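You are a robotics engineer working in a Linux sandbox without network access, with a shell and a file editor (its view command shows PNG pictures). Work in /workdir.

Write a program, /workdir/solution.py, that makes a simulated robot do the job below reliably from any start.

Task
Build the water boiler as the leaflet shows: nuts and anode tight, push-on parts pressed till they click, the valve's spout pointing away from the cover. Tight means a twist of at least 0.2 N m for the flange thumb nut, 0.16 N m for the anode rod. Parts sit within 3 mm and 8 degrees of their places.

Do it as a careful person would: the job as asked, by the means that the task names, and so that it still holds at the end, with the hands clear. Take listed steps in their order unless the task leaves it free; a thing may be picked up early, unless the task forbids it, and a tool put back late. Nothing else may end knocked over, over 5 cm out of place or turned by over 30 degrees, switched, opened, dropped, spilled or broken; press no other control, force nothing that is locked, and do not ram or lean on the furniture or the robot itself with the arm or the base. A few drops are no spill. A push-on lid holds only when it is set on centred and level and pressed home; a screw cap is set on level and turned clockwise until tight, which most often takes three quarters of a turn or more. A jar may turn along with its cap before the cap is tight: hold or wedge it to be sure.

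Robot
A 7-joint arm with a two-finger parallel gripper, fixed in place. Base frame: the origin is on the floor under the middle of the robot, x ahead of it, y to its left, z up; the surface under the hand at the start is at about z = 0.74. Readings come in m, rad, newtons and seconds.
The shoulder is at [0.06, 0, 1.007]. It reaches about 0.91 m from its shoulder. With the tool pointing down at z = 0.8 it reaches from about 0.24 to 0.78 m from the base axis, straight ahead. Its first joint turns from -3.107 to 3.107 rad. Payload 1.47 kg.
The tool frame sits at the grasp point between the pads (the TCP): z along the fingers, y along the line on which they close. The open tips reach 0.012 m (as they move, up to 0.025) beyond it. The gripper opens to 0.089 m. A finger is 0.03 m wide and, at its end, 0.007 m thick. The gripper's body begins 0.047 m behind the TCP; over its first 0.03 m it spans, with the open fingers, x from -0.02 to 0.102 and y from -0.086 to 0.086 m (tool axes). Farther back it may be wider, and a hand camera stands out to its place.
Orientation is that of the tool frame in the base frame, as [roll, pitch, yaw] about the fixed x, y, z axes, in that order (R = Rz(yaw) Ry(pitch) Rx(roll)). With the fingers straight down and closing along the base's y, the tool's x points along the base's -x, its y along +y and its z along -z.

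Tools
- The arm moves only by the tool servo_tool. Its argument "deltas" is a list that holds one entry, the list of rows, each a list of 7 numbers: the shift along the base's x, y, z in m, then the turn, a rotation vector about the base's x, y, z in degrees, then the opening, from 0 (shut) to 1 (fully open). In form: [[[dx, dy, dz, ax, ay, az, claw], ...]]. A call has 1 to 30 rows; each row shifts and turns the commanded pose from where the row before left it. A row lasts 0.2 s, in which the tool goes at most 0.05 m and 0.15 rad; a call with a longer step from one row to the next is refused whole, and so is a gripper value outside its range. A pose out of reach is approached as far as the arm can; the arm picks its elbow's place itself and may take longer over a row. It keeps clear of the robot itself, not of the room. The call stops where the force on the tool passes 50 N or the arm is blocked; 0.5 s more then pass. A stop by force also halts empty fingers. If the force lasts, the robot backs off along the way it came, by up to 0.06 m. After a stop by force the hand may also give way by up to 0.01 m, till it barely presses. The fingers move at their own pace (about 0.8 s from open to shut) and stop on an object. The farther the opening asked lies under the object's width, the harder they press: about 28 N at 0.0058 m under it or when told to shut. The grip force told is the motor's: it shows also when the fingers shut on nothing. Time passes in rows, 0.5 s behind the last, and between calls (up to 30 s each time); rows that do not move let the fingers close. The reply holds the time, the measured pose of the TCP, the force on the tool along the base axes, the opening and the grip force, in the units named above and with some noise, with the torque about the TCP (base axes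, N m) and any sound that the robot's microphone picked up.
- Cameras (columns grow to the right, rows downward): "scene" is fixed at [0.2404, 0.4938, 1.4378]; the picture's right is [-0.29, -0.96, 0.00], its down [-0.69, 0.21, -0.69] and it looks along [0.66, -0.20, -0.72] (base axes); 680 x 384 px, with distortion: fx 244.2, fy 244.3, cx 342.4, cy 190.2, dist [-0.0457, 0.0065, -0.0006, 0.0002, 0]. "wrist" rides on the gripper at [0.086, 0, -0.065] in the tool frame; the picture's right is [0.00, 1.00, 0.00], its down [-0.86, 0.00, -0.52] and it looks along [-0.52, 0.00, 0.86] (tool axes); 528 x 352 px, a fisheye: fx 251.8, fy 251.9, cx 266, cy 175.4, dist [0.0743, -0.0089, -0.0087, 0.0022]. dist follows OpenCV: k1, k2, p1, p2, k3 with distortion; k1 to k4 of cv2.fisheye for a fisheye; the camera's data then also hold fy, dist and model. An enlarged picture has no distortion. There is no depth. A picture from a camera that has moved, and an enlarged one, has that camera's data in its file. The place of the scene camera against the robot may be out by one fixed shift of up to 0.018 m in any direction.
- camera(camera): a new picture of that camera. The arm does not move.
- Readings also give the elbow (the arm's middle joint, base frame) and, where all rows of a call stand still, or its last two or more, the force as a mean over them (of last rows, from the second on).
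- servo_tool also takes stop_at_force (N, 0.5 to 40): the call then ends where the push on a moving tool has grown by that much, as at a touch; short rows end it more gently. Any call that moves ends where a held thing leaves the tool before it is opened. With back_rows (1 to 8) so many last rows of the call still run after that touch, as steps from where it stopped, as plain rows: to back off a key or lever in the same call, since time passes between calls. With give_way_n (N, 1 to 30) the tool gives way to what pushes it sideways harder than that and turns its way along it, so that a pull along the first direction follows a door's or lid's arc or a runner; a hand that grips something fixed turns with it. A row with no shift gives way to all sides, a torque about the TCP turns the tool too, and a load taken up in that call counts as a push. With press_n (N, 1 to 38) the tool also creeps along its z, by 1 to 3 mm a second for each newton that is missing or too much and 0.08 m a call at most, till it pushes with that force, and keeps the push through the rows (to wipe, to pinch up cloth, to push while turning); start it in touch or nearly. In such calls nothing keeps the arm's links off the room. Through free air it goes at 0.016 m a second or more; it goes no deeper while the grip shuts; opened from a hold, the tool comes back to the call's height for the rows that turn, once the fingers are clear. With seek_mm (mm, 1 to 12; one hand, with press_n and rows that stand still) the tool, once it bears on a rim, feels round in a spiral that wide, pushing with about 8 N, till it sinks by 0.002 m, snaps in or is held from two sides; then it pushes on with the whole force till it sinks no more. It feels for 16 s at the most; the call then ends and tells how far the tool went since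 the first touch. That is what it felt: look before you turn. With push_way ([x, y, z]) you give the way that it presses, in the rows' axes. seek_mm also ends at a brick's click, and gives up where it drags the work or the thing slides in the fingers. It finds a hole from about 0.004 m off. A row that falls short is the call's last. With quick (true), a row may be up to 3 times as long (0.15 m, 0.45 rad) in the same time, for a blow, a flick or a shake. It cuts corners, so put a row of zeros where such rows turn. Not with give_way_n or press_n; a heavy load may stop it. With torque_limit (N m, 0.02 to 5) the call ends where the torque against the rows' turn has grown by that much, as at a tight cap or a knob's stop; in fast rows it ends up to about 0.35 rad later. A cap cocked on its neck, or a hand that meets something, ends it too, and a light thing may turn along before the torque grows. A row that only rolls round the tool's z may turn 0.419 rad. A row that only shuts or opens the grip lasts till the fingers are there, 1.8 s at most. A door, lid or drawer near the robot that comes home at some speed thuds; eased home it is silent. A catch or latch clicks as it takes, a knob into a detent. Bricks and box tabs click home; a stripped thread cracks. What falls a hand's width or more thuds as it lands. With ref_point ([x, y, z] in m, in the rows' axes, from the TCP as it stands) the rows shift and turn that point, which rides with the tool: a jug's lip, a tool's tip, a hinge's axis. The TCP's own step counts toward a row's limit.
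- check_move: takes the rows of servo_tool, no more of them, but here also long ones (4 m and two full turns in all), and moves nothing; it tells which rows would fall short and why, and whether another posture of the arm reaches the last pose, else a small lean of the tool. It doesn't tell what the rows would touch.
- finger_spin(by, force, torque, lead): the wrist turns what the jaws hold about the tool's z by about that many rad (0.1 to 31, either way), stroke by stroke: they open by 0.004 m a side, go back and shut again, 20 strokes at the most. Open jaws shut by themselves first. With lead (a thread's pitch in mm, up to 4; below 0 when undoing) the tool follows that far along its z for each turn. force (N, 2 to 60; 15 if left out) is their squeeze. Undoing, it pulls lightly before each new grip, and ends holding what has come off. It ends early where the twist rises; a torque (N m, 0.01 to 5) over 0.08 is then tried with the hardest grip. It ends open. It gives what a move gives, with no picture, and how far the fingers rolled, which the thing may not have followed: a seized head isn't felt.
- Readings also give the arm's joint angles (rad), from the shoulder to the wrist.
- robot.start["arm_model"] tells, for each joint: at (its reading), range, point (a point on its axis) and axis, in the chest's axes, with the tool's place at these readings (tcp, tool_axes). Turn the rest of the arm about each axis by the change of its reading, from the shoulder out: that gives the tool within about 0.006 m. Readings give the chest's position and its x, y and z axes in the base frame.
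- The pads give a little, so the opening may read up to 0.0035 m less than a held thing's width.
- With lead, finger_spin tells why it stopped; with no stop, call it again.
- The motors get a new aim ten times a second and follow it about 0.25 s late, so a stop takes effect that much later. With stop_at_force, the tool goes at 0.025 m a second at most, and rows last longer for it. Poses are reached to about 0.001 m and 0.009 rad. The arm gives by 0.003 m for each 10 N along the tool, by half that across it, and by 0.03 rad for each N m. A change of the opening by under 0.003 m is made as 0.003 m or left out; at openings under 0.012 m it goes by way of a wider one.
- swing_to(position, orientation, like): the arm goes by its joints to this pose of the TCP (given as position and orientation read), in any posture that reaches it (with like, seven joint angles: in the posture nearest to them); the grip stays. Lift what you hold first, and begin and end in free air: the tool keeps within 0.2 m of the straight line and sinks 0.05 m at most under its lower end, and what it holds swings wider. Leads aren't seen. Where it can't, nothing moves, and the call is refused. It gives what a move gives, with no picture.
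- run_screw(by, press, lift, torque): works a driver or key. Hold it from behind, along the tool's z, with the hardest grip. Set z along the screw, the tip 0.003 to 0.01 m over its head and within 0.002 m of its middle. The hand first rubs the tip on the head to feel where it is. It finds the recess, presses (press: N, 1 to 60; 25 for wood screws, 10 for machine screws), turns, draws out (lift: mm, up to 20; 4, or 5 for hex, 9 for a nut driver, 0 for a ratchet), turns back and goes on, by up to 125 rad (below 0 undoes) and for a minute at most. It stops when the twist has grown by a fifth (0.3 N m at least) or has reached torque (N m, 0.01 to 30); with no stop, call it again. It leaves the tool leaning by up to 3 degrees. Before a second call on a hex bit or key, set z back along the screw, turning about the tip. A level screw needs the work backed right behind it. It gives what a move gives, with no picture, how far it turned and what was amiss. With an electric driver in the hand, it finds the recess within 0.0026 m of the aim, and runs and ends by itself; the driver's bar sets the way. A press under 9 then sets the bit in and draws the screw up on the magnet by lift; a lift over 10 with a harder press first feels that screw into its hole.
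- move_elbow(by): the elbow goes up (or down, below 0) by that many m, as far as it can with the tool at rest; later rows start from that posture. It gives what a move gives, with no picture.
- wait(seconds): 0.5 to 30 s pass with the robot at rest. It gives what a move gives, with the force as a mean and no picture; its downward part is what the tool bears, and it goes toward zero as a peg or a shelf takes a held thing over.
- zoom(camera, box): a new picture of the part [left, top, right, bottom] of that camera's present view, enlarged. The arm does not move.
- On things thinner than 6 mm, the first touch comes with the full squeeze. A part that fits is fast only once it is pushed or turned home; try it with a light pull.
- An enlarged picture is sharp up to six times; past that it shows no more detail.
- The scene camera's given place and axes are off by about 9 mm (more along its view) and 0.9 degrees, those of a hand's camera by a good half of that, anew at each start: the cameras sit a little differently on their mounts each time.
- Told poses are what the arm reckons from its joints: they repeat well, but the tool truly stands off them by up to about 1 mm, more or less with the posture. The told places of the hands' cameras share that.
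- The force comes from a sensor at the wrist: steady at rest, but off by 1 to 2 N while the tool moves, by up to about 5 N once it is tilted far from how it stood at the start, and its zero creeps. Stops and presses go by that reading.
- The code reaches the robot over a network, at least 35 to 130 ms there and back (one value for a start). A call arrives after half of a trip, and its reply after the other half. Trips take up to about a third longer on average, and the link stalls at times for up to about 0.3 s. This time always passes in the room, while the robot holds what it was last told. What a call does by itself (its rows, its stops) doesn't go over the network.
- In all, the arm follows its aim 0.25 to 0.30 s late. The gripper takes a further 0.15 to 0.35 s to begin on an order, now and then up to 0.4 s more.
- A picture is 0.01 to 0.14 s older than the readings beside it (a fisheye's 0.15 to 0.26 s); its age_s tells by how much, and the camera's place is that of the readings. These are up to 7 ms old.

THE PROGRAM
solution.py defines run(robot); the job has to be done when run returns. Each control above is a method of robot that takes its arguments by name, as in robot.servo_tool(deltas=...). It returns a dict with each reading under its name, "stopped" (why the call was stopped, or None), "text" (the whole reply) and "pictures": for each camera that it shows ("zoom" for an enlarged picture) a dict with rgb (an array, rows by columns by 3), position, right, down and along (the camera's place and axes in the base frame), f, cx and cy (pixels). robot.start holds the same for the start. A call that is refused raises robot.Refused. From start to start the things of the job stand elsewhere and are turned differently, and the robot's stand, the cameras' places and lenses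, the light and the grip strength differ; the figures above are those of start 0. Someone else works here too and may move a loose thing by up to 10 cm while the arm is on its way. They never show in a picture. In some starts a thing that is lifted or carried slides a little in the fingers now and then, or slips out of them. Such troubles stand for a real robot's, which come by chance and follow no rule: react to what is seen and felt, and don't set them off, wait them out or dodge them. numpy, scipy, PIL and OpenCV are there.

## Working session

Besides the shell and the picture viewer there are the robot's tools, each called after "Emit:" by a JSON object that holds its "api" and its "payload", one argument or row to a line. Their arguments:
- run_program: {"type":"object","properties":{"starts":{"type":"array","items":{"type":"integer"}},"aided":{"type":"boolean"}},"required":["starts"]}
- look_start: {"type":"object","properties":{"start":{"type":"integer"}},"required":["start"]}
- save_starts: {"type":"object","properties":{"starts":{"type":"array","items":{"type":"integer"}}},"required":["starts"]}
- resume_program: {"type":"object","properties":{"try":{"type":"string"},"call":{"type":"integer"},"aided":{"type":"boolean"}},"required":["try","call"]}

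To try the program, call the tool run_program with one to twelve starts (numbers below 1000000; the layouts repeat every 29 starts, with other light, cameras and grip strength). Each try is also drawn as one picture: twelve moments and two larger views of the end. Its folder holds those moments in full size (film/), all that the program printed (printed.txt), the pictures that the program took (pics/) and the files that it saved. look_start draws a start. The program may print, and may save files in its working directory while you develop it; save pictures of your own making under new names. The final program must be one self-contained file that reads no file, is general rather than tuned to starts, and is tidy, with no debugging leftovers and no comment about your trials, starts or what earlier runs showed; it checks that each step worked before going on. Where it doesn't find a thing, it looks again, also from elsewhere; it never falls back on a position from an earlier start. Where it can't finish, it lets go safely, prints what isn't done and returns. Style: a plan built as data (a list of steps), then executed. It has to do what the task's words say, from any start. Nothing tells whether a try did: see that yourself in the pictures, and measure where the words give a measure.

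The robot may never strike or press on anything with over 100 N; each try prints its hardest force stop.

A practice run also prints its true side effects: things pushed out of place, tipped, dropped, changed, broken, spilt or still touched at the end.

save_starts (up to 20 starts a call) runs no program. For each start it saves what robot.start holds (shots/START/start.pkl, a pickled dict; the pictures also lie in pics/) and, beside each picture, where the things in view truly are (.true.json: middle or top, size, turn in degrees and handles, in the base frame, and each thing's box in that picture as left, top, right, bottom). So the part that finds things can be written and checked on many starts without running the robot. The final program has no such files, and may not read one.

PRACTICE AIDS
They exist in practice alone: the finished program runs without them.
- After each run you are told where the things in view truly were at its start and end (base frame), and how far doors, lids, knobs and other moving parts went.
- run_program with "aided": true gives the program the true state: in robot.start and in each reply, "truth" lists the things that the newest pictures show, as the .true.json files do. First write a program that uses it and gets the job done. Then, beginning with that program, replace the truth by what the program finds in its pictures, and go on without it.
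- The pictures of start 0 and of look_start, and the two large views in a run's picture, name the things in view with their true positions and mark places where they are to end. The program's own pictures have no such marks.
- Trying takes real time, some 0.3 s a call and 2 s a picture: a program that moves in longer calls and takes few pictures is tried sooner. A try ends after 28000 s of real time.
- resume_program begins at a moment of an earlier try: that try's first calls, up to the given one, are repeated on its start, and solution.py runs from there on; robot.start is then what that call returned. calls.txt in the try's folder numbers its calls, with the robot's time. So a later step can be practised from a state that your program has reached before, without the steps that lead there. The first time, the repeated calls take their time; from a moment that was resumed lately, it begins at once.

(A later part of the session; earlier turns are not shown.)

```bash
cd /workdir && ls runs | tail -20 && cp -al runs/032_* keep/ 2>/dev/null; ./tr.sh 032; df -h . | tail -1
```

```text
028_start155
028_start160
028_start161
028_start162
028_start164
029_start160
030_start160
031_start160
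032_start184
032_start185
032_start189
032_start193
032_start194
032_start196
032_start197
032_start198
032_start199
032_start200
032_start201
032_start202
184: The boiler is built.
  TROUBLE[246] the fingers did not close on the bush as they should [attempt, put_on, fetch, take]
    [418]  {} f [0.9, -0.1, 0.6] w 0.018 0.0 | stopped in row 3: the held thing left the tool
  TROUBLE[418] the nut is not in the fingers [put_on, insert, travel, glide, check_hold]
185: The boiler is built.
  TROUBLE[135] the fingers did not close on the gasket as they should [attempt, put_on, fetch, take]
189: The boiler is built.
  TROUBLE[382] the nut is no longer where it was [attempt, put_on, fetch, take]
193: The boiler is built.
194: The boiler is built.
  TROUBLE[1176] the blue collar is caught on its way [attempt, put_on]
196: The boiler is built.
  TROUBLE[302] the fingers did not close on the nut as they should [attempt, put_on, fetch, take]
197: The boiler is built.
198: The boiler is built.
  TROUBLE[528] the fingers did not close on the nut as they should [attempt, put_on, fetch, take]
199: The boiler is built.
  TROUBLE[289] the fingers did not close on the bush as they should [attempt, put_on, fetch, take]
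    [1340]  {stop_at_force: 4} f [-2.1, 0.1, -2.0] w 0.0332 27.2 | the forearm leant on something, up to 19 N / heard: pop / stops so far: 1 / stopped in row 3: the arm was
200: The boiler is built.
  TROUBLE[177] the bush is no longer where it was [attempt, put_on, fetch, take]
    [237]  {} f [0.0, 0.0, 0.1] w 0.01 0.0 | stopped in row 7: the held thing left the tool
  TROUBLE[237] the bush is not in the fingers [put_on, insert, travel, glide, check_hold]
    [525]  {} f [-0.1, 0.1, 0.1] w 0.0156 0.1 | stopped in row 2: the held thing left the tool
  TROUBLE[525] the nut is not in the fingers [put_on, insert, travel, glide, check_hold]
    [1356]  {} f [-0.6, -0.5, -0.5] w 0.0109 0.0 | stopped in row 2: the held thing left the tool
  TROUBLE[1356] the valve is not in the fingers [restage, set_down, travel, glide, check_hold]
201: The boiler is built.
202: The boiler is built.
    [989]  {} f [-0.2, -1.1, 0.0] w 0.0087 0.0 | stopped in row 2: the held thing left the tool
  TROUBLE[989] the lamp is not in the fingers [put_on, insert, travel, glide, check_hold]
    [1249]  {} f [-0.1, 0.0, -0.5] w 0.0216 0.1 | stopped in row 5: the held thing left the tool
  TROUBLE[1249] the valve is not in the fingers [restage, set_down, travel, glide, check_hold]
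     x2
    [1278]  {stop_at_force: 15} f [-0.2, -0.1, 0.4] w 0.0196 0.1 | stopped in row 1: the held thing left the tool
  TROUBLE[1345] the valve is no longer where it was [attempt, put_on, fetch, take]
/dev/vda        252G   13G   70G  15% /
```

```bash
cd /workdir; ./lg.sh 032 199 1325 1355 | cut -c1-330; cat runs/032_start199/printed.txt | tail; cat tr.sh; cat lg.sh
```

```text
 STUDY[1325] knob views 5 trust 0.87 at [0.117 0.564 0.757] tilt 88 
 take[1325] knob at [0.117 0.564 0.757] tilt 88 lean -30 58 roll -0.0 cost 6.2 w 34.2 50.2 grip [-18.7 0. 27.7] 
 fit[1328] take knob d [ 1.4 0.1 -0.3] [-1.1 -1.8 0.2] 0.82
 held w 0.0332 27.4 f [-1.5 -0.2 -2.3] q [ 1.43 0.86 0.33 1.37 -0.67 1.37 -0.62]
 fit[1338] fit_held knob d [-0.3 1. -0.5] [-0.8 0.2 -0.3] 0.69
 -> held d [-0.4 0.9 -1.2] [-0.8 0.2 0. ]
 [1340] sv {'stop_at_force': 4} f [-2.1, 0.1, -2.0] w 0.0332 27.2 | the forearm leant on something, up to 19 N / heard: pop / stops so far: 1 / stopped in row 3: the arm was blocked
 foot [ 79.6 -337.3 3. ]
 release[1340] foot [ 79.6 -337.3 3. ] tilt 0.2 f [-2.1 0.1 -2. ] 
 [1341] sv {} f [-2.2, 0.0, -1.8] w 0.0437 0.1 | stops so far: 1 
 [1342] sv {} f [-2.3, 0.0, -1.9] w 0.0437 0.1 | stops so far: 1 
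 [1343] sv {} f [-2.2, -0.1, -1.9] w 0.0887 0.1 | stops so far: 1 
 [1344] sv {} f [-1.6, -0.2, -3.1] w 0.0887 0.2 | stops so far: 1 
 [1345] swing_to {} f [-1.6, 0.1, -2.7] w 0.0887 0.1 | stops so far: 1 
 [1346] sv {} f [-1.6, 0.2, -2.7] w 0.0887 0.0 | stops so far: 1 
 [1348] sv {} f [-1.9, 0.2, -2.7] w 0.0887 0.2 | stops so far: 1 
 [1349] sv {} f [-1.8, 0.1, -2.6] w 0.0887 0.0 | stops so far: 1 
 [1350] sv {} f [-1.4, 0.1, -2.6] w 0.0887 0.1 | stops so far: 1 
 [1352] sv {} f [-1.9, 0.0, -2.5] w 0.0887 0.0 | stops so far: 1 
 [1353] sv {} f [-1.6, 0.1, -2.7] w 0.0887 0.1 | stops so far: 1 
 [1354] sv {} f [-1.5, 0.1, -2.8] w 0.0887 0.0 | stops so far: 1 
 [1356] sv {} f [-1.7, -0.1, -2.6] w 0.0887 0.0 | stops so far: 1 
 [1357] sv {} f [-1.4, 0.4, -3.0] w 0.0887 0.2 | stops so far: 1 
 [1358] sv {} f [-1.8, 0.1, -2.6] w 0.0887 0.0 | stops so far: 1 
 [1360] sv {} f [-1.8, 0.1, -2.4] w 0.0887 0.1 | stops so far: 1 
 [1361] sv {} f [-1.7, 0.1, -2.6] w 0.0887 0.0 | stops so far: 1 
 [1362] sv {} f [-1.8, 0.0, -2.6] w 0.0887 0.1 | stops so far: 1 
 [1364] sv {} f [-2.1, 0.1, -2.7] w 0.0887 0.1 | stops so far: 1 
 [1365] sv {} f [-1.8, 0.0, -2.7] w 0.0887 0.0 | stops so far: 1 
 STUDY[1366] knob views 5 trust 0.98 at [0.117 0.56 0.749] tilt 0 
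 take[1366] knob at [0.117 0.56 0.749] tilt 0 lean 0 0 roll -0.0 cost 0.7 w 34.2 50.2 grip [-0. 0. 27.] 
 [1367] sv {} f [-1.9, 0.1, -2.7] w 0.0499 0.0 | stops so far: 1 
 [1368] sv {} f [-1.8, 0.0, -2.6] w 0.0499 0.1 | stops so far: 1 
 fit[1369] take knob d [ 0.7 -0.7 -0.1] [ 0. -0. 0.] 0.9
 [1370] sv {} f [-1.3, 0.5, -2.6] w 0.0499 0.0 | stops so far: 1 
 [1371] sv {'stop_at_force': 7} f [-1.9, 0.0, -2.8] w 0.0499 0.1 | stops so far: 1 
 [1372] sv {} f [-1.9, 0.1, -2.7] w 0.0341 27.9 | stops so far: 1 
 [1373] sv {} f [-1.9, 0.0, -2.7] w 0.0341 27.1 | stops so far: 1 
 [1374] sv {'stop_at_force': 10} f [-2.1, 0.0, -2.8] w 0.0341 27.8 | stops so far: 1 
 held w 0.0341 27.8 f [-2.1 0. -2.8] q [ 1.29 0.57 0.19 1.85 -0.15 0.73 0.7 ]
 [1375] sv {} f [-1.9, -0.1, -3.0] w 0.0341 27.0 | stops so far: 1 
 [1376] sv {} f [-1.9, -0.2, -2.7] w 0.0341 27.0 | stops so far: 1 
 [1377] sv {} f [-2.0, 0.1, -2.7] w 0.0341 27.7 | stops so far: 1 
 fit[1378] fit_held knob d [ 0.6 -0.5 -0.2] [ 0.1 -0.1 0. ] 0.87
 fit[1379] look_at_tank tank d [ 3.7 -1.1 -0.2] [ 0. 0.3 -0.2] 0.8
 fit[1379] look_at_tank tank d [ 3.9 -1.1 -0.2] [ 0. 0.3 -0.2] 0.8
 fit[1378] sight gasket d [ 1. 0.2 -0.2] [-0. -0. 0.] 0.61
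 [1380] sv {} f [-2.1, 0.1, -2.6] w 0.0341 27.8 | stops so far: 1 
 [1381] sv {'stop_at_force': 5} f [-2.7, 0.0, -2.4] w 0.0341 27.6 | stops so far: 1 / stopped in row 4 touch
 foot [-71.2 1.4 188.5]
 [1382] sv {'stop_at_force': 5} f [-2.9, -0.1, -2.3] w 0.0341 27.8 | stops so far: 1 / stopped in row 3 touch
 foot [-71.2 1.4 188.5]
 [1383] sv {'press_n': 8, 'seek_mm': 3} f [-1.8, 1.0, -1.4] w 0.0341 27.6 | went: [-0.0014, 0.0, -0.0073] / stops so far: 1 / stopped in row 10: it sank and bears again, or is held from two sides
 foot [-70.4 0.1 181.3]
 [1384] sv {'stop_at_force': 5} f [-1.8, 0.7, -1.7] w 0.0341 27.5 | stops so far: 1 / stopped in row 2 touch
 foot [-70.4 0.1 181.3]
 [1385] sv {} f [-2.4, -0.3, 0.5] w 0.0341 27.5 | stops so far: 1 
 nudge [ 0. 0.1 -2.5] -> [-0.4 -0.4 3.2] z 948.1
 [1386] sv {} f [-3.5, -1.6, 4.1] w 0.0341 27.5 | stops so far: 1 
 nudge [-0.1 -0.1 -2.5] -> [-1.5 -1.7 6.8] z 948.0
 [1387] sv {} f [-4.3, -2.6, 6.7] w 0.0341 27.8 | stops so far: 1 
 nudge [-0.3 -0.3 -2.5] -> [-2.3 -2.7 9.4] z 948.0
 [1388] sv {} f [-4.1, -2.4, 9.9] w 0.0341 28.0 | stops so far: 1 
 nudge [-0.5 -0.5 -2.5] -> [-2.1 -2.5 12.6] z 947.9
 [1389] sv {} f [-3.0, -1.3, 11.7] w 0.0341 27.4 | stops so far: 1 
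 nudge [-0.4 -0.5 -2.5] -> [-1. -1.4 14.4] z 947.9
 [1390] sv {} f [-4.3, -2.6, 15.4] w 0.0341 27.4 | stops so far: 1 
 nudge [-0.2 -0.3 -2.5] -> [-2.3 -2.7 18.1] z 947.8
 [1391] sv {} f [-3.5, -1.8, 17.2] w 0.0341 27.7 | stops so far: 1 
 nudge [-0.5 -0.5 -2.5] -> [-1.5 -1.9 19.9] z 947.7
 [1392] sv {} f [-4.4, -3.1, 20.1] w 0.0341 27.3 | heard: snap / stops so far: 1 
 foot [-70.8 0.6 180.2]
 nudge [-0.3 -0.4 -2.5] -> [-2.4 -3.2 22.8] z 947.0
 [1393] sv {} f [-6.0, -4.2, 9.3] w 0.0341 27.4 | stops so far: 1 
 nudge [ 2.2 2.5 10.3] -> [-4. -4.3 12. ] z 947.0
 [1394] sv {} f [-2.2, 0.4, 0.9] w 0.0341 27.0 | stops so far: 1 
 nudge [-0.8 -0.9 5.4] -> [-0.2 0.3 3.6] z 947.0
 release[1394] foot [-70.8 0.6 180.2] tilt 0.9 f [-2.2 0.4 0.9] 
 [1395] sv {} f [-1.9, 0.0, -2.5] w 0.0428 0.3 | stops so far: 1 
 [1396] sv {} f [-1.8, 0.0, -2.7] w 0.0428 0.0 | stops so far: 1 
 [1397] sv {} f [-1.9, 0.0, -2.7] w 0.0499 0.0 | stops so far: 1 
 fit[1398] look_at_tank tank d [ 0.9 0.1 -0.3] [0. 0.3 0. ] 0.8
 fit[1398] look_at_tank tank d [ 0.9 0.1 -0.3] [0. 0.3 0. ] 0.8
 fit[1399] looks_home knob d [-0.7 0.1 0.4] [-2.6 -1. 0. ] 0.87
 LOOKS HOME knob True
The knob is in place.
=== blue collar [1399] t 2719.1 cpu 227
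 [1400] sv {} f [-1.9, 0.1, -2.5] w 0.0887 0.1 | stops so far: 1 
 [1401] sv {} f [-2.0, 0.3, -2.7] w 0.0887 0.0 | stops so far: 1 
 [1403] sv {} f [-2.0, 0.2, -2.7] w 0.0887 0.1 | stops so far: 1 
 [1404] swing_to {} f [-2.1, 0.2, -2.6] w 0.0887 0.0 | stops so far: 1 
 [1405] sv {} f [-1.9, 0.3, -2.5] w 0.0887 0.0 | stops so far: 1 
 [1407] sv {} f [-2.0, -0.1, -2.5] w 0.0887 0.0 | stops so far: 1 
 [1408] sv {} f [-1.7, 0.1, -2.5] w 0.0887 0.0 | stops so far: 1 
 [1409] sv {} f [-1.9, 0.3, -2.4] w 0.0887 0.2 | stops so far: 1 
 [1411] sv {} f [-2.0, 0.0, -2.4] w 0.0887 0.0 | stops so far: 1 
 [1412] sv {} f [-1.9, 0.1, -2.4] w 0.0887 0.1 | stops so far: 1 
 [1414] sv {} f [-2.0, 0.1, -2.5] w 0.0887 0.0 | stops so far: 1 
 [1415] sv {} f [-1.8, 0.2, -2.3] w 0.0887 0.0 | stops so far: 1 
 [1416] sv {} f [-2.1, 0.4, -2.6] w 0.0887 0.1 | stops so far: 1 
 [1418] sv {} f [-2.1, 0.3, -2.7] w 0.0887 0.1 | stops so far: 1 
 [1419] sv {} f [-1.8, 0.2, -2.2] w 0.0887 0.2 | stops so far: 1 
 [1420] sv {} f [-2.0, 0.2, -2.3] w 0.0887 0.0 | stops so far: 1 
 [1421] sv {} f [-2.0, 0.1, -2.4] w 0.0887 0.0 | stops so far: 1 
 [1423] sv {} f [-1.9, 0.1, -2.4] w 0.0887 0.1 | stops so far: 1 
 [1424] sv {} f [-1.9, 0.1, -2.4] w 0.0887 0.1 | stops so far: 1 
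 STUDY[1425] blue collar views 5 trust 0.91 at [-0.005 0.489 0.745] tilt 0 
 take[1425] blue collar at [-0.005 0.489 0.745] tilt 0 lean 0 0 roll 0.0 cost 2.6 w 36.0 52.0 grip [ 0. -0. 27.4] 
 [1426] sv {} f [-1.8, 0.0, -2.3] w 0.0521 0.0 | stops so far: 1 
 [1427] sv {} f [-1.8, 0.0, -2.5] w 0.0521 0.1 | stops so far: 1 
 fit[1428] take blue collar d [ 0.8 -0.9 -1.5] [-0. 0. 0.] 0.8
 [1429] sv {} f [-1.9, 0.2, -2.2] w 0.0521 0.0 | stops so far: 1 
 [1430] sv {'stop_at_force': 7} f [-1.9, 0.1, -2.5] w 0.0521 0.1 | stops so far: 1 
 [1431] sv {} f [-1.7, 0.1, -2.6] w 0.036 28.0 | stops so far: 1 
 [1432] sv {} f [-1.7, 0.0, -2.5] w 0.036 27.5 | stops so far: 1 
 [1433] sv {'stop_at_force': 10} f [-1.6, 0.2, -2.8] w 0.036 27.3 | stops so far: 1 
 held w 0.036 27.3 f [-1.6 0.2 -2.8] q [ 1.32 0.4 0.38 2.15 -0.24 0.62 0.12]
 [1434] sv {} f [-1.6, 0.2, -2.6] w 0.036 27.5 | stops so far: 1 
 [1435] sv {} f [-1.8, -0.1, -2.7] w 0.036 27.2 | stops so far: 1 
 [1436] sv {} f [-2.0, 0.1, -2.7] w 0.036 27.4 | stops so far: 1 
 fit[1437] fit_held blue collar d [ 0.1 -0.9 -1.1] [ 0.2 0.1 -0. ] 0.9
 fit[1438] look_at_tank tank d [-2.4 2.9 -0. ] [0.1 0. 0.2] 0.88
 fit[1438] look_at_tank tank d [-2.4 2.9 -0. ] [0.1 0. 0.2] 0.88
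 fit[1437] sight gasket d [ 0.1 -0.1 -0. ] [-0. -0. 0.] 0.84
 [1439] sv {} f [-1.7, 0.0, -2.6] w 0.036 27.0 | stops so far: 1 
 [1440] sv {'stop_at_force': 5} f [-1.8, -0.2, -1.9] w 0.036 27.0 | stops so far: 1 / stopped in row 9 touch
 foot [122.5 -49.3 99.5]
 release[1440] foot [122.5 -49.3 99.5] tilt 0.1 f [-1.8 -0.2 -1.9] 
 [1441] sv {} f [-1.8, 0.1, -2.5] w 0.045 0.0 | stops so far: 1 
 [1442] sv {} f [-1.7, 0.0, -2.4] w 0.045 0.0 | stops so far: 1 
 [1443] sv {} f [-1.6, 0.1, -2.4] w 0.0499 0.0 | stops so far: 1 
 fit[1444] look_at_tank tank d [ 0.3 -0.1 0. ] [0.1 0. 0. ] 0.88
 fit[1444] look_at_tank tank d [ 0.4 -0.1 0.1] [0.1 0. 0. ] 0.88
 fit[1445] looks_home blue collar d [-0.1 0.1 -0.6] [ 1.6 -1.3 -0. ] 0.82
 LOOKS HOME blue collar True
The blue collar is in place.
=== red collar [1445] t 2790.3 cpu 238
 [1446] sv {} f [-1.7, 0.1, -2.6] w 0.0887 0.0 | stops so far: 1 
 [1447] sv {} f [-1.6, 0.3, -2.9] w 0.0887 0.1 | stops so far: 1 
 [1448] sv {} f [-1.6, 0.2, -2.7] w 0.0887 0.1 | stops so far: 1 
 [1449] swing_to {} f [-1.8, 0.4, -2.9] w 0.0887 0.0 | stops so far: 1 
 [1450] sv {} f [-1.9, 0.5, -2.5] w 0.0887 0.0 | stops so far: 1 
 [1452] sv {} f [-1.6, 0.5, -2.6] w 0.0887 0.1 | stops so far: 1 
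 [1453] sv {} f [-1.7, 0.2, -2.4] w 0.0887 0.1 | stops so far: 1 
 [1454] sv {} f [-1.8, 0.1, -2.6] w 0.0887 0.1 | stops so far: 1 
 [1456] sv {} f [-1.8, 0.2, -2.6] w 0.0887 0.1 | stops so far: 1 
 [1457] sv {} f [-1.6, 0.3, -2.3] w 0.0887 0.0 | stops so far: 1 
 [1459] sv {} f [-1.9, 0.3, -2.5] w 0.0887 0.1 | stops so far: 1 
 [1460] sv {} f [-1.8, 0.1, -2.8] w 0.0887 0.1 | stops so far: 1 
 [1461] sv {} f [-1.9, 0.3, -2.5] w 0.0887 0.0 | stops so far: 1 
 [1463] sv {} f [-1.6, 0.3, -2.8] w 0.0887 0.0 | stops so far: 1 
 [1464] sv {} f [-1.7, 0.3, -2.3] w 0.0887 0.0 | stops so far: 1 
 [1465] sv {} f [-1.6, 0.3, -2.3] w 0.0887 0.0 | stops so far: 1 
 [1467] sv {} f [-1.7, 0.3, -2.1] w 0.0887 0.1 | stops so far: 1 
 [1468] sv {} f [-1.9, 0.4, -2.3] w 0.0887 0.0 | stops so far: 1 
 STUDY[1469] red collar views 5 trust 0.90 at [0.225 0.638 0.745] tilt 0 
 take[1469] red collar at [0.225 0.638 0.745] tilt 0 lean 0 0 roll 0.0 cost 1.4 w 36.0 52.0 grip [ 0. 0. 27.4] 
 [1470] sv {} f [-2.0, -0.3, -2.3] w 0.0521 0.1 | stops so far: 1 
 [1471] sv {} f [-1.9, 0.1, -2.1] w 0.0521 0.1 | stops so far: 1 
 fit[1472] take red collar d [ 0.3 -0.8 -1. ] [-0. 0. 0.] 0.81
 [1473] sv {} f [-2.1, 0.1, -2.2] w 0.0521 0.0 | stops so far: 1 
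 [1474] sv {'stop_at_force': 7} f [-2.0, 0.1, -2.2] w 0.0521 0.0 | stops so far: 1 
 [1475] sv {} f [-2.1, 0.1, -2.1] w 0.036 27.3 | stops so far: 1 
 [1476] sv {} f [-2.0, 0.1, -2.0] w 0.036 27.3 | stops so far: 1 
 [1477] sv {'stop_at_force': 10} f [-2.0, 0.0, -2.4] w 0.036 27.2 | stops so far: 1 
 held w 0.036 27.2 f [-2. 0. -2.4] q [ 1.19 0.87 0.18 1.32 -0.17 0.96 0.02]
 [1478] sv {} f [-2.2, -0.1, -2.7] w 0.036 27.0 | stops so far: 1 
 [1479] sv {} f [-1.8, 0.1, -2.7] w 0.036 27.4 | stops so far: 1 
 [1480] sv {} f [-1.9, 0.1, -2.5] w 0.036 27.6 | stops so far: 1 
 fit[1481] fit_held red collar d [-0.7 -1.3 -1.1] [0.1 0.4 0.2] 0.91
 fit[1482] look_at_tank tank d [-1.2 -1.9 0.1] [ 0. 0. -0.] 0.91
 fit[1482] look_at_tank tank d [-1.2 -1.9 0.1] [ 0. 0. -0.1] 0.91
 fit[1481] sight gasket d [ 0.3 0. -0.2] [ 0. -0. -0.] 0.89
 [1483] sv {} f [-2.0, 0.1, -2.4] w 0.036 28.1 | stops so far: 1 
 [1484] sv {'stop_at_force': 5} f [-2.3, -0.2, -1.4] w 0.036 27.3 | stops so far: 1 / stopped in row 9 touch
 foot [124.3 50.4 99.8]
 release[1484] foot [124.3 50.4 99.8] tilt 0.1 f [-2.3 -0.2 -1.4] 
 [1485] sv {} f [-2.1, 0.0, -2.2] w 0.045 0.1 | stops so far: 1 
 [1486] sv {} f [-2.1, -0.1, -2.5] w 0.045 0.1 | stops so far: 1 
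 [1487] sv {} f [-2.0, 0.0, -2.5] w 0.0499 0.0 | stops so far: 1 
 fit[1488] look_at_tank tank d [-1. -1.6 0.2] [ 0.1 0. -0.1] 0.89
 fit[1488] look_at_tank tank d [-1.3 -1.8 -0. ] [ 0.1 0. -0.1] 0.89
 fit[1489] looks_home red collar d [-0.3 0.3 0.1] [ 2.1 -1.9 -0. ] 0.53
 LOOKS HOME red collar True
The red collar is in place.
=== pipe cap [1489] t 2862.0 cpu 250
 [1490] sv {} f [-2.1, 0.0, -2.4] w 0.0887 0.0 | stops so far: 1 
 [1491] sv {} f [-2.0, 0.1, -2.5] w 0.0887 0.0 | stops so far: 1 
 [1492] sv {} f [-2.1, 0.3, -2.7] w 0.0887 0.1 | stops so far: 1 
 [1493] swing_to {} f [-2.6, 0.3, -2.6] w 0.0887 0.1 | stops so far: 1 
 [1494] sv {} f [-2.2, 0.2, -2.6] w 0.0887 0.1 | stops so far: 1 
 [1496] sv {} f [-2.4, 0.1, -1.9] w 0.0887 0.1 | stops so far: 1 
 [1497] sv {} f [-1.9, -0.2, -2.6] w 0.0887 0.0 | stops so far: 1 
 [1498] sv {} f [-2.0, 0.1, -2.5] w 0.0887 0.1 | stops so far: 1 
 [1500] sv {} f [-1.7, 0.3, -2.4] w 0.0887 0.1 | stops so far: 1 
 [1501] sv {} f [-2.0, 0.0, -2.7] w 0.0887 0.0 | stops so far: 1 
 [1502] sv {} f [-2.0, 0.1, -2.6] w 0.0887 0.1 | stops so far: 1 
 [1504] sv {} f [-2.1, -0.5, -2.4] w 0.0887 0.0 | stops so far: 1 
 [1505] sv {} f [-2.2, 0.0, -2.7] w 0.0887 0.0 | stops so far: 1 
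 [1506] sv {} f [-1.9, -0.1, -2.5] w 0.0887 0.1 | stops so far: 1 
 STUDY[1507] pipe cap views 3 trust 0.94 at [0.131 0.742 0.754] tilt 0 
 take[1507] pipe cap at [0.131 0.742 0.754] tilt 0 lean 10 10 roll 0.0 cost 1.1 w 30.2 46.2 grip [-2.3 0. 34.1] 
 [1508] sv {} f [-2.2, 0.1, -2.7] w 0.0459 0.1 | stops so far: 1 
 [1509] sv {} f [-2.1, 0.2, -2.6] w 0.0459 0.1 | stops so far: 1 
 fit[1510] take pipe cap d [ 1.7 -0.8 -1.1] [0. 0. 0.] 0.92
 [1511] sv {} f [-2.5, 0.0, -2.0] w 0.0459 0.0 | stops so far: 1 
 [1512] sv {'stop_at_force': 7} f [-2.3, 0.0, -2.8] w 0.0459 0.1 | stops so far: 1 
 [1513] sv {} f [-2.1, 0.0, -2.7] w 0.0295 28.1 | stops so far: 1 
 [1514] sv {} f [-2.2, 0.1, -2.6] w 0.0295 27.0 | stops so far: 1 
 [1515] sv {'stop_at_force': 10} f [-1.9, 0.2, -3.3] w 0.0295 27.0 | stops so far: 1 
 held w 0.0295 27.0 f [-1.9 0.2 -3.3] q [ 1.39 1.08 0.17 0.96 -0.17 0.94 0.03]
 [1516] sv {} f [-2.2, 0.2, -3.2] w 0.0295 28.0 | stops so far: 1 
 [1517] sv {} f [-2.1, 0.5, -2.9] w 0.0295 27.4 | stops so far: 1 
 [1518] sv {} f [-2.0, 0.2, -2.7] w 0.0295 27.5 | stops so far: 1 
 [1519] sv {} f [-1.9, 0.2, -2.7] w 0.0295 27.6 | stops so far: 1 
 fit[1520] fit_held pipe cap d [-0.7 -1.3 -2.5] [-0.3 0.6 0.2] 0.88
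 fit[1521] look_at_tank tank d [-1. -1.8 -0.3] [-0.1 -0. -0.1] 0.85
 fit[1521] look_at_tank tank d [-1. -1.8 -0.3] [-0.1 -0. -0.1] 0.84
 fit[1520] sight gasket d [-0.2 0.2 0. ] [ 0. 0. -0.] 0.65
 [1522] sv {} f [-2.0, 0.4, -2.8] w 0.0295 27.3 | stops so far: 1 
 [1523] sv {'stop_at_force': 5} f [-2.1, 0.1, -3.1] w 0.0295 27.4 | stops so far: 1 / stopped in row 3 touch
 foot [124.5 49.9 132.2]
 [1524] sv {'stop_at_force': 5} f [-2.0, -0.1, -1.8] w 0.0295 27.3 | stops so far: 1 / stopped in row 5 touch
 foot [124.5 50.5 116.4]
 [1525] sv {} f [-2.6, -2.4, 2.8] w 0.0295 27.5 | stops so far: 1 
 nudge [-0. -0.1 -2.5] -> [-0.7 -2.6 5.5] z 890.0
 [1526] sv {} f [-3.4, -1.6, 5.5] w 0.0295 27.9 | stops so far: 1 
 nudge [-0.1 -0.5 -2.5] -> [-1.5 -1.8 8.2] z 889.9
 [1527] sv {} f [-5.0, -2.7, 9.0] w 0.0295 27.5 | stops so far: 1 
 nudge [-0.3 -0.4 -2.5] -> [-3.1 -2.9 11.7] z 889.9
 [1528] sv {} f [-5.1, -4.1, 13.1] w 0.0295 27.5 | stops so far: 1 
 nudge [-0.6 -0.6 -2.5] -> [-3.2 -4.3 15.8] z 889.7
 [1529] sv {} f [-6.1, -3.7, 15.1] w 0.0295 27.0 | heard: snap / stops so far: 1 
 foot [124.5 50.8 115.2]
 nudge [-0.6 -0.9 -2.5] -> [-4.2 -3.9 17.8] z 889.0
 [1530] sv {} f [-3.0, -3.0, 2.9] w 0.0295 27.8 | stops so far: 1 
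 nudge [1.7 2.4 8. ] -> [-1.1 -3.2 5.6] z 889.0
 [1531] sv {} f [-0.8, -1.9, -0.6] w 0.0295 27.8 | stops so far: 1 
 nudge [-0.2 -0.6 2.5] -> [ 1.1 -2.1 2.1] z 889.1
 release[1531] foot [124.6 50.8 115.3] tilt 0.4 f [-0.8 -1.9 -0.6] 
 [1532] sv {} f [-2.1, 0.5, -2.8] w 0.0387 0.0 | stops so far: 1 
 [1533] sv {} f [-2.1, 0.6, -3.0] w 0.0387 0.1 | stops so far: 1 
 [1534] sv {} f [-2.1, 0.5, -3.0] w 0.0499 0.1 | stops so far: 1 
 fit[1535] look_at_tank tank d [-1.1 -2.2 -0.1] [-0.1 -0. -0.1] 0.86
 fit[1535] look_at_tank tank d [-1.2 -2.2 -0.1] [-0.1 -0.1 -0.1] 0.86
 fit[1536] looks_home pipe cap d [ 0. -0. -0.6] [ 0.6 -0.9 0. ] 0.86
 LOOKS HOME pipe cap True
The pipe cap is in place.
=== valve [1536] t 2942.7 cpu 260
 [1537] sv {} f [-2.1, 0.4, -2.9] w 0.0887 0.1 | stops so far: 1 
 [1538] sv {} f [-2.1, 0.6, -3.0] w 0.0887 0.0 | stops so far: 1 
 [1539] sv {} f [-2.1, 0.6, -2.8] w 0.0887 0.2 | stops so far: 1 
 [1540] swing_to {} f [-2.0, 0.5, -2.9] w 0.0887 0.1 | stops so far: 1 
 [1541] sv {} f [-2.0, 0.5, -2.8] w 0.0887 0.0 | stops so far: 1 
 [1543] sv {} f [-2.1, 0.4, -2.6] w 0.0887 0.2 | stops so far: 1 
 [1544] sv {} f [-1.9, 0.3, -2.9] w 0.0887 0.1 | stops so far: 1 
 [1545] sv {} f [-1.9, 0.4, -2.9] w 0.0887 0.0 | stops so far: 1 
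 [1547] sv {} f [-2.0, 0.3, -2.8] w 0.0887 0.1 | stops so far: 1 
 [1548] sv {} f [-2.0, 0.3, -2.7] w 0.0887 0.0 | stops so far: 1 
 [1549] sv {} f [-2.0, 0.4, -2.6] w 0.0887 0.0 | stops so far: 1 
 [1551] sv {} f [-1.6, 0.3, -3.1] w 0.0887 0.0 | stops so far: 1 
 [1552] sv {} f [-2.1, 0.4, -2.7] w 0.0887 0.1 | stops so far: 1 
 [1553] sv {} f [-2.2, 0.7, -2.8] w 0.0887 0.2 | stops so far: 1 
 [1555] sv {} f [-1.9, 0.3, -2.7] w 0.0887 0.1 | stops so far: 1 
 [1556] sv {} f [-1.9, 0.4, -2.5] w 0.0887 0.0 | stops so far: 1 
 [1557] sv {} f [-1.8, 0.5, -2.5] w 0.0887 0.0 | stops so far: 1 
 [1559] sv {} f [-2.0, -0.2, -2.2] w 0.0887 0.0 | stops so far: 1 
 [1560] sv {} f [-1.9, 0.3, -2.5] w 0.0887 0.1 | stops so far: 1 
 STUDY[1561] valve views 5 trust 0.81 at [0.018 0.585 0.75 ] tilt 90 
 take[1561] valve at [0.018 0.585 0.75 ] tilt 90 lean 60 -30 roll 0.0 cost 4.6 w 21.8 37.8 grip [16.4 0. 66.3] 
 [1562] sv {} f [-2.9, 0.4, -1.9] w 0.0381 0.1 | stops so far: 1 
 [1563] sv {} f [-2.6, 0.4, -2.0] w 0.0381 0.0 | stops so far: 1 
 fit[1564] take valve d [0.1 0.8 0.6] [-0. -0.2 -0.4] 0.78
 [1565] sv {} f [-2.2, 0.4, -1.8] w 0.0381 0.0 | stops so far: 1 
 [1566] sv {'stop_at_force': 7} f [-2.2, 0.5, -2.1] w 0.0381 0.1 | stops so far: 1 
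 [1567] sv {} f [-2.2, 0.4, -2.1] w 0.022 27.5 | stops so far: 1 
 [1568] sv {} f [-2.2, 0.4, -2.1] w 0.022 27.1 | stops so far: 1 
 [1569] sv {'stop_at_force': 10} f [-2.4, 0.3, -3.5] w 0.022 27.6 | stops so far: 1 
 held w 0.022 27.6 f [-2.4 0.3 -3.5] q [ 0.69 1.03 0.74 1.6 0.43 1.04 -2.13]
 [1570] sv {} f [-2.4, 0.2, -3.7] w 0.022 27.6 | stops so far: 1 
 [1571] sv {} f [-2.0, 0.3, -3.6] w 0.022 27.9 | stops so far: 1 
 [1572] sv {} f [-1.9, 0.1, -3.9] w 0.022 27.4 | stops so far: 1 
 [1573] sv {} f [-2.1, 0.2, -3.5] w 0.022 27.5 | stops so far: 1 
 [1574] sv {} f [-1.9, 0.1, -3.7] w 0.022 27.6 | stops so far: 1 
 fit[1575] fit_held valve d [1. 0.4 0.2] [0.8 1.4 0.4] 0.77
 [1576] sv {} f [-1.9, -0.1, -3.8] w 0.022 27.4 | stops so far: 1 
 [1577] sv {'stop_at_force': 4} f [-1.7, -0.1, -2.3] w 0.022 28.4 | stops so far: 1 / stopped in row 5 touch
 foot [ 127.4 -427.9 0.5]
 release[1577] foot [ 127.4 -427.9 0.5] tilt 0.2 f [-1.7 -0.1 -2.3] 
 [1578] sv {} f [-2.0, 0.1, -2.3] w 0.0313 0.0 | stops so far: 1 
 [1579] sv {} f [-1.9, 0.0, -2.3] w 0.0313 0.1 | stops so far: 1 
 [1580] sv {} f [-2.0, 0.2, -2.3] w 0.0887 0.1 | stops so far: 1 
 [1581] sv {} f [-1.8, 0.4, -2.7] w 0.0887 0.1 | stops so far: 1 
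 [1582] sv {} f [-1.7, 0.7, -3.0] w 0.0887 0.0 | stops so far: 1 
 [1583] swing_to {} f [-2.0, 0.5, -2.9] w 0.0887 0.0 | stops so far: 1 
 [1584] sv {} f [-1.9, 0.7, -2.9] w 0.0887 0.0 | stops so far: 1 
 [1586] sv {} f [-1.7, 0.3, -2.8] w 0.0887 0.0 | stops so far: 1 
 [1587] sv {} f [-1.6, 0.5, -2.8] w 0.0887 0.1 | stops so far: 1 
 [1588] sv {} f [-1.8, 0.4, -2.6] w 0.0887 0.1 | stops so far: 1 
 [1590] sv {} f [-1.5, 0.3, -2.6] w 0.0887 0.0 | stops so far: 1 
 [1591] sv {} f [-1.5, 0.1, -2.6] w 0.0887 0.0 | stops so far: 1 
 [1593] sv {} f [-1.7, 0.3, -2.7] w 0.0887 0.1 | stops so far: 1 
 [1594] sv {} f [-1.8, 0.3, -3.1] w 0.0887 0.0 | stops so far: 1 
 [1595] sv {} f [-2.0, 0.4, -2.9] w 0.0887 0.0 | stops so far: 1 
 [1597] sv {} f [-1.8, 0.1, -2.7] w 0.0887 0.1 | stops so far: 1 
 [1598] sv {} f [-1.8, 0.1, -2.7] w 0.0887 0.0 | stops so far: 1 
 [1599] sv {} f [-1.8, 0.2, -2.6] w 0.0887 0.1 | stops so far: 1 
 [1601] sv {} f [-1.8, 0.2, -2.6] w 0.0887 0.0 | stops so far: 1 
 [1602] sv {} f [-1.7, 0.3, -2.6] w 0.0887 0.1 | stops so far: 1 
 STUDY[1603] valve views 5 trust 0.63 at [0.025 0.575 0.767] tilt 0 
 take[1603] valve at [0.025 0.575 0.767] tilt 0 lean 0 0 roll -0.0 cost 1.3 w 30.0 46.0 grip [-0. 0. 46.3] 
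 [1604] sv {} f [-1.6, 0.1, -2.7] w 0.0459 0.0 | stops so far: 1 
 [1605] sv {} f [-1.8, 0.0, -2.5] w 0.0459 0.0 | stops so far: 1 
 fit[1606] take valve d [-0.6 -0.2 -0. ] [0. 0. 0.] 0.78
 [1607] sv {} f [-1.4, 0.0, -2.6] w 0.0459 0.2 | stops so far: 1 
 [1608] sv {'stop_at_force': 7} f [-1.7, 0.1, -2.6] w 0.0459 0.0 | stops so far: 1 
 [1609] sv {} f [-1.5, 0.4, -2.7] w 0.0301 27.8 | stops so far: 1 
 [1610] sv {} f [-1.5, 0.3, -2.6] w 0.0301 27.7 | stops so far: 1 
 [1611] sv {'stop_at_force': 10} f [-1.7, 0.2, -4.0] w 0.0301 27.4 | stops so far: 1 
 held w 0.0301 27.4 f [-1.7 0.2 -4. ] q [ 1.4 0.6 0.28 1.75 -0.22 0.82 -0.3 ]
 [1612] sv {} f [-1.7, 0.2, -3.9] w 0.0301 28.2 | stops so far: 1 
 [1613] sv {} f [-1.4, 0.1, -3.6] w 0.0301 27.5 | stops so far: 1 
 [1614] sv {} f [-1.6, 0.1, -3.8] w 0.0301 27.3 | stops so far: 1 
 fit[1615] fit_held valve d [ 0.4 -0.6 0.2] [ 0. -0.1 0. ] 0.79
 fit[1616] look_at_tank tank d [ 0.3 0.1 -0.1] [ 0.1 0. -0.1] 0.89
 fit[1616] look_at_tank tank d [ 0.3 0. -0.1] [ 0.1 0. -0.1] 0.89
 fit[1615] sight gasket d [ 0. 0.2 -0.1] [ 0. -0. 0.] 0.84
 [1617] sv {} f [-1.5, 0.0, -3.8] w 0.0301 26.9 | stops so far: 1 
 [1618] sv {'stop_at_force': 5} f [-1.4, 0.1, -4.0] w 0.0301 27.3 | stops so far: 1 / stopped in row 3 touch
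 foot [121.9 -50.2 132.2]
 [1619] sv {'stop_at_force': 5} f [1.1, 1.1, -7.6] w 0.0301 27.4 | stops so far: 1 / stopped in row 4 touch
 foot [121.9 -49.4 123.2]
 release[1619] foot [121.9 -49.4 123.2] tilt 0.2 f [ 1.1 1.1 -7.6] 
 [1620] sv {} f [0.6, -0.9, -4.6] w 0.0301 27.0 | stops so far: 1 
 nudge [ 0.5 0.2 -1.7] -> [ 2.2 -1. -0.8] z 908.5
 [1621] sv {} f [-1.6, 0.0, -2.6] w 0.0391 0.1 | stops so far: 1 
 [1622] sv {} f [-1.6, 0.1, -2.5] w 0.0391 0.1 | stops so far: 1 
 [1623] sv {} f [-1.6, 0.2, -2.5] w 0.0883 0.2 | stops so far: 1 
 [1624] sv {} f [-1.6, 0.2, -2.7] w 0.0883 0.1 | stops so far: 1 
 [1625] sv {} f [-1.4, 0.2, -2.6] w 0.0883 0.0 | stops so far: 1 
 [1626] sv {} f [-1.5, 0.3, -2.6] w 0.0883 0.0 | stops so far: 1 
 fit[1628] look_at_tank tank d [-0.3 0.5 0.3] [-0.1 -0. 0. ] 0.91
 fit[1628] look_at_tank tank d [-0.3 0.5 0.3] [-0.1 -0. 0. ] 0.91
 fit[1627] spout_error gasket d [0.6 1.5 1.4] [0. 0. 0.] 0.87
 SPOUT[1628] 2.0
 [1629] sv {} f [-1.5, 0.3, -2.7] w 0.0 22.3 | stops so far: 1 
 [1630] sv {} f [-1.4, 0.5, -2.4] w 0.0 22.4 | stops so far: 1 
 [1631] sv {} f [-1.4, 0.1, -2.5] w 0.0 22.8 | stops so far: 1 
 [1632] sv {} f [-1.5, 0.1, -2.5] w 0.0 22.5 | stops so far: 1 
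 [1633] sv {'stop_at_force': 5} f [-1.4, 0.2, -2.5] w 0.0 22.5 | stops so far: 1 / stopped in row 11 touch
 [1634] sv {} f [-1.9, -0.5, 0.3] w 0.0 22.8 | stops so far: 1 
 nudge [ 0. 0. -2.5] -> [-0.4 -0.6 2.8] z 939.9
 [1635] sv {} f [-1.8, -0.7, 3.7] w 0.0 22.9 | heard: pop / stops so far: 1 
 nudge [-0.1 -0.1 -2.5] -> [-0.3 -0.8 6.2] z 939.9
 [1636] sv {} f [-1.4, -0.6, 7.7] w 0.0 21.8 | heard: snap / stops so far: 1 
 nudge [-0.1 -0.2 -2.5] -> [ 0.1 -0.7 10.2] z 939.9
 [1637] sv {} f [-1.8, -0.8, 10.6] w 0.0 22.5 | stops so far: 1 
 nudge [ 0. -0.1 -2.5] -> [-0.3 -0.9 13.1] z 939.7
 [1638] sv {} f [-2.0, -0.9, 13.5] w 0.0 22.3 | stops so far: 1 
 nudge [-0.1 -0.2 -2.5] -> [-0.5 -1. 16. ] z 939.4
 [1639] sv {} f [-4.4, -5.1, 18.2] w 0.0 22.1 | stops so far: 1 
 nudge [-0.1 -0.2 -2.5] -> [-2.9 -5.2 20.7] z 938.7
 [1640] sv {} f [-4.7, -5.0, 21.4] w 0.0 21.8 | stops so far: 1 
 nudge [-0.6 -1. -2.5] -> [-3.2 -5.1 23.9] z 938.7
 [1641] sv {} f [-1.5, 0.4, -2.5] w 0.0 22.2 | heard: snap / stops so far: 2, the hardest at 50 N / stopped in row 2: the force on the tool passed its limit at 50 N (the readings are from after the stop)
 nudge [-0.6 -1. -2.5] -> [0. 0.3 0. ] z 934.6
 [1642] sv {} f [-1.6, 0.4, -2.6] w 0.0 22.7 | stops so far: 2, the hardest at 50 N 
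 nudge [-0. -0. 0.] -> [-0.1 0.3 -0.1] z 934.8
 [1643] sv {} f [-1.4, 0.2, -2.7] w 0.0 22.8 | stops so far: 2, the hardest at 50 N 
 [1644] sv {} f [-1.4, 0.3, -2.8] w 0.0499 0.1 | stops so far: 2, the hardest at 50 N 
 fit[1645] look_at_tank tank d [ 0.4 -0.1 -0.2] [ 0. 0.1 -0. ] 0.9
 fit[1645] look_at_tank tank d [ 0.4 -0.1 -0.2] [ 0. 0.1 -0. ] 0.9
 fit[1646] looks_home valve d [ 0.1 -0.1 0.4] [ 0. -0.2 0.4] 0.86
 LOOKS HOME valve True
 [1647] sv {} f [-1.5, 0.1, -2.7] w 0.0887 0.0 | stops so far: 2, the hardest at 50 N 
 [1648] sv {} f [-1.5, 0.3, -2.8] w 0.0887 0.0 | stops so far: 2, the hardest at 50 N 
 [1649] sv {} f [-1.5, 0.5, -2.8] w 0.0887 0.0 | stops so far: 2, the hardest at 50 N 
 [1650] sv {} f [-1.5, 0.5, -2.7] w 0.0887 0.0 | stops so far: 2, the hardest at 50 N 
 fit[1652] look_at_tank tank d [-0.2 0.5 0.3] [-0.1 -0. -0. ] 0.93
 fit[1652] look_at_tank tank d [-0.2 0.6 0.3] [-0.1 -0. -0. ] 0.93
 fit[1651] spout_error gasket d [-0.2 -0.1 -7. ] [0. 0. 0.] 0.88
 SPOUT[1652] 2.0
The valve is in place.
 [1653] sv {'stop_at_force': 15} f [-2.0, 0.3, -2.9] w 0.0887 0.0 | stops so far: 2, the hardest at 50 N 
The boiler is built.
#!/bin/bash
for d in $(ls -d runs/$1_start* | sort -V); do echo "${d#*start}: $(grep -E '^(Not done|The boiler is)' $d/log.txt | cut -c1-50)"; grep -E "^TROUBLE|CRASH|REFUSED|thud|crack|passed 50|over 50|blocked|left the tool" $d/log.txt | sed -e "s/ t [0-9.]* p \[[^]]*\]//" -e "s/ tq \[[^]]*\]//" -e "s/'g', //g" -e "s/'//g" -e "s/build, persist, //; s/persist, //; s/<lambda>, //; s/; the commanded.*//; s/servo_tool//" | cut -c1-170 | awk '{k=$0; sub(/\[[0-9]+\]/,"",k); if(k==p){c++} else {if(c)print "     x" c+1; c=0; print "  " $0}; p=k} END{if(c)print "     x" c+1}' | head -${2:-12}; done
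#!/bin/bash
# lg.sh RUN START [from-regex] [to-regex]
sed -e "s/ t [0-9.]* p \[[^]]*\]//" -e "s/ tq \[[^]]*\]//" -e "s/: the force on the tool changed by as much.*/ touch/" -e "s/; the commanded pos.*//" -e "s/np.float64//g" -e "s/, 'push_way': \[0, 0, -1\]//" -e "s/servo_tool/sv/" -e "s/  */ /g" -e "s/the tool went since the first touch/went/" runs/$1_start$2/log.txt | sed -n "/${3:-.}/,/${4:-XXXX}/p" | cut -c1-230
```

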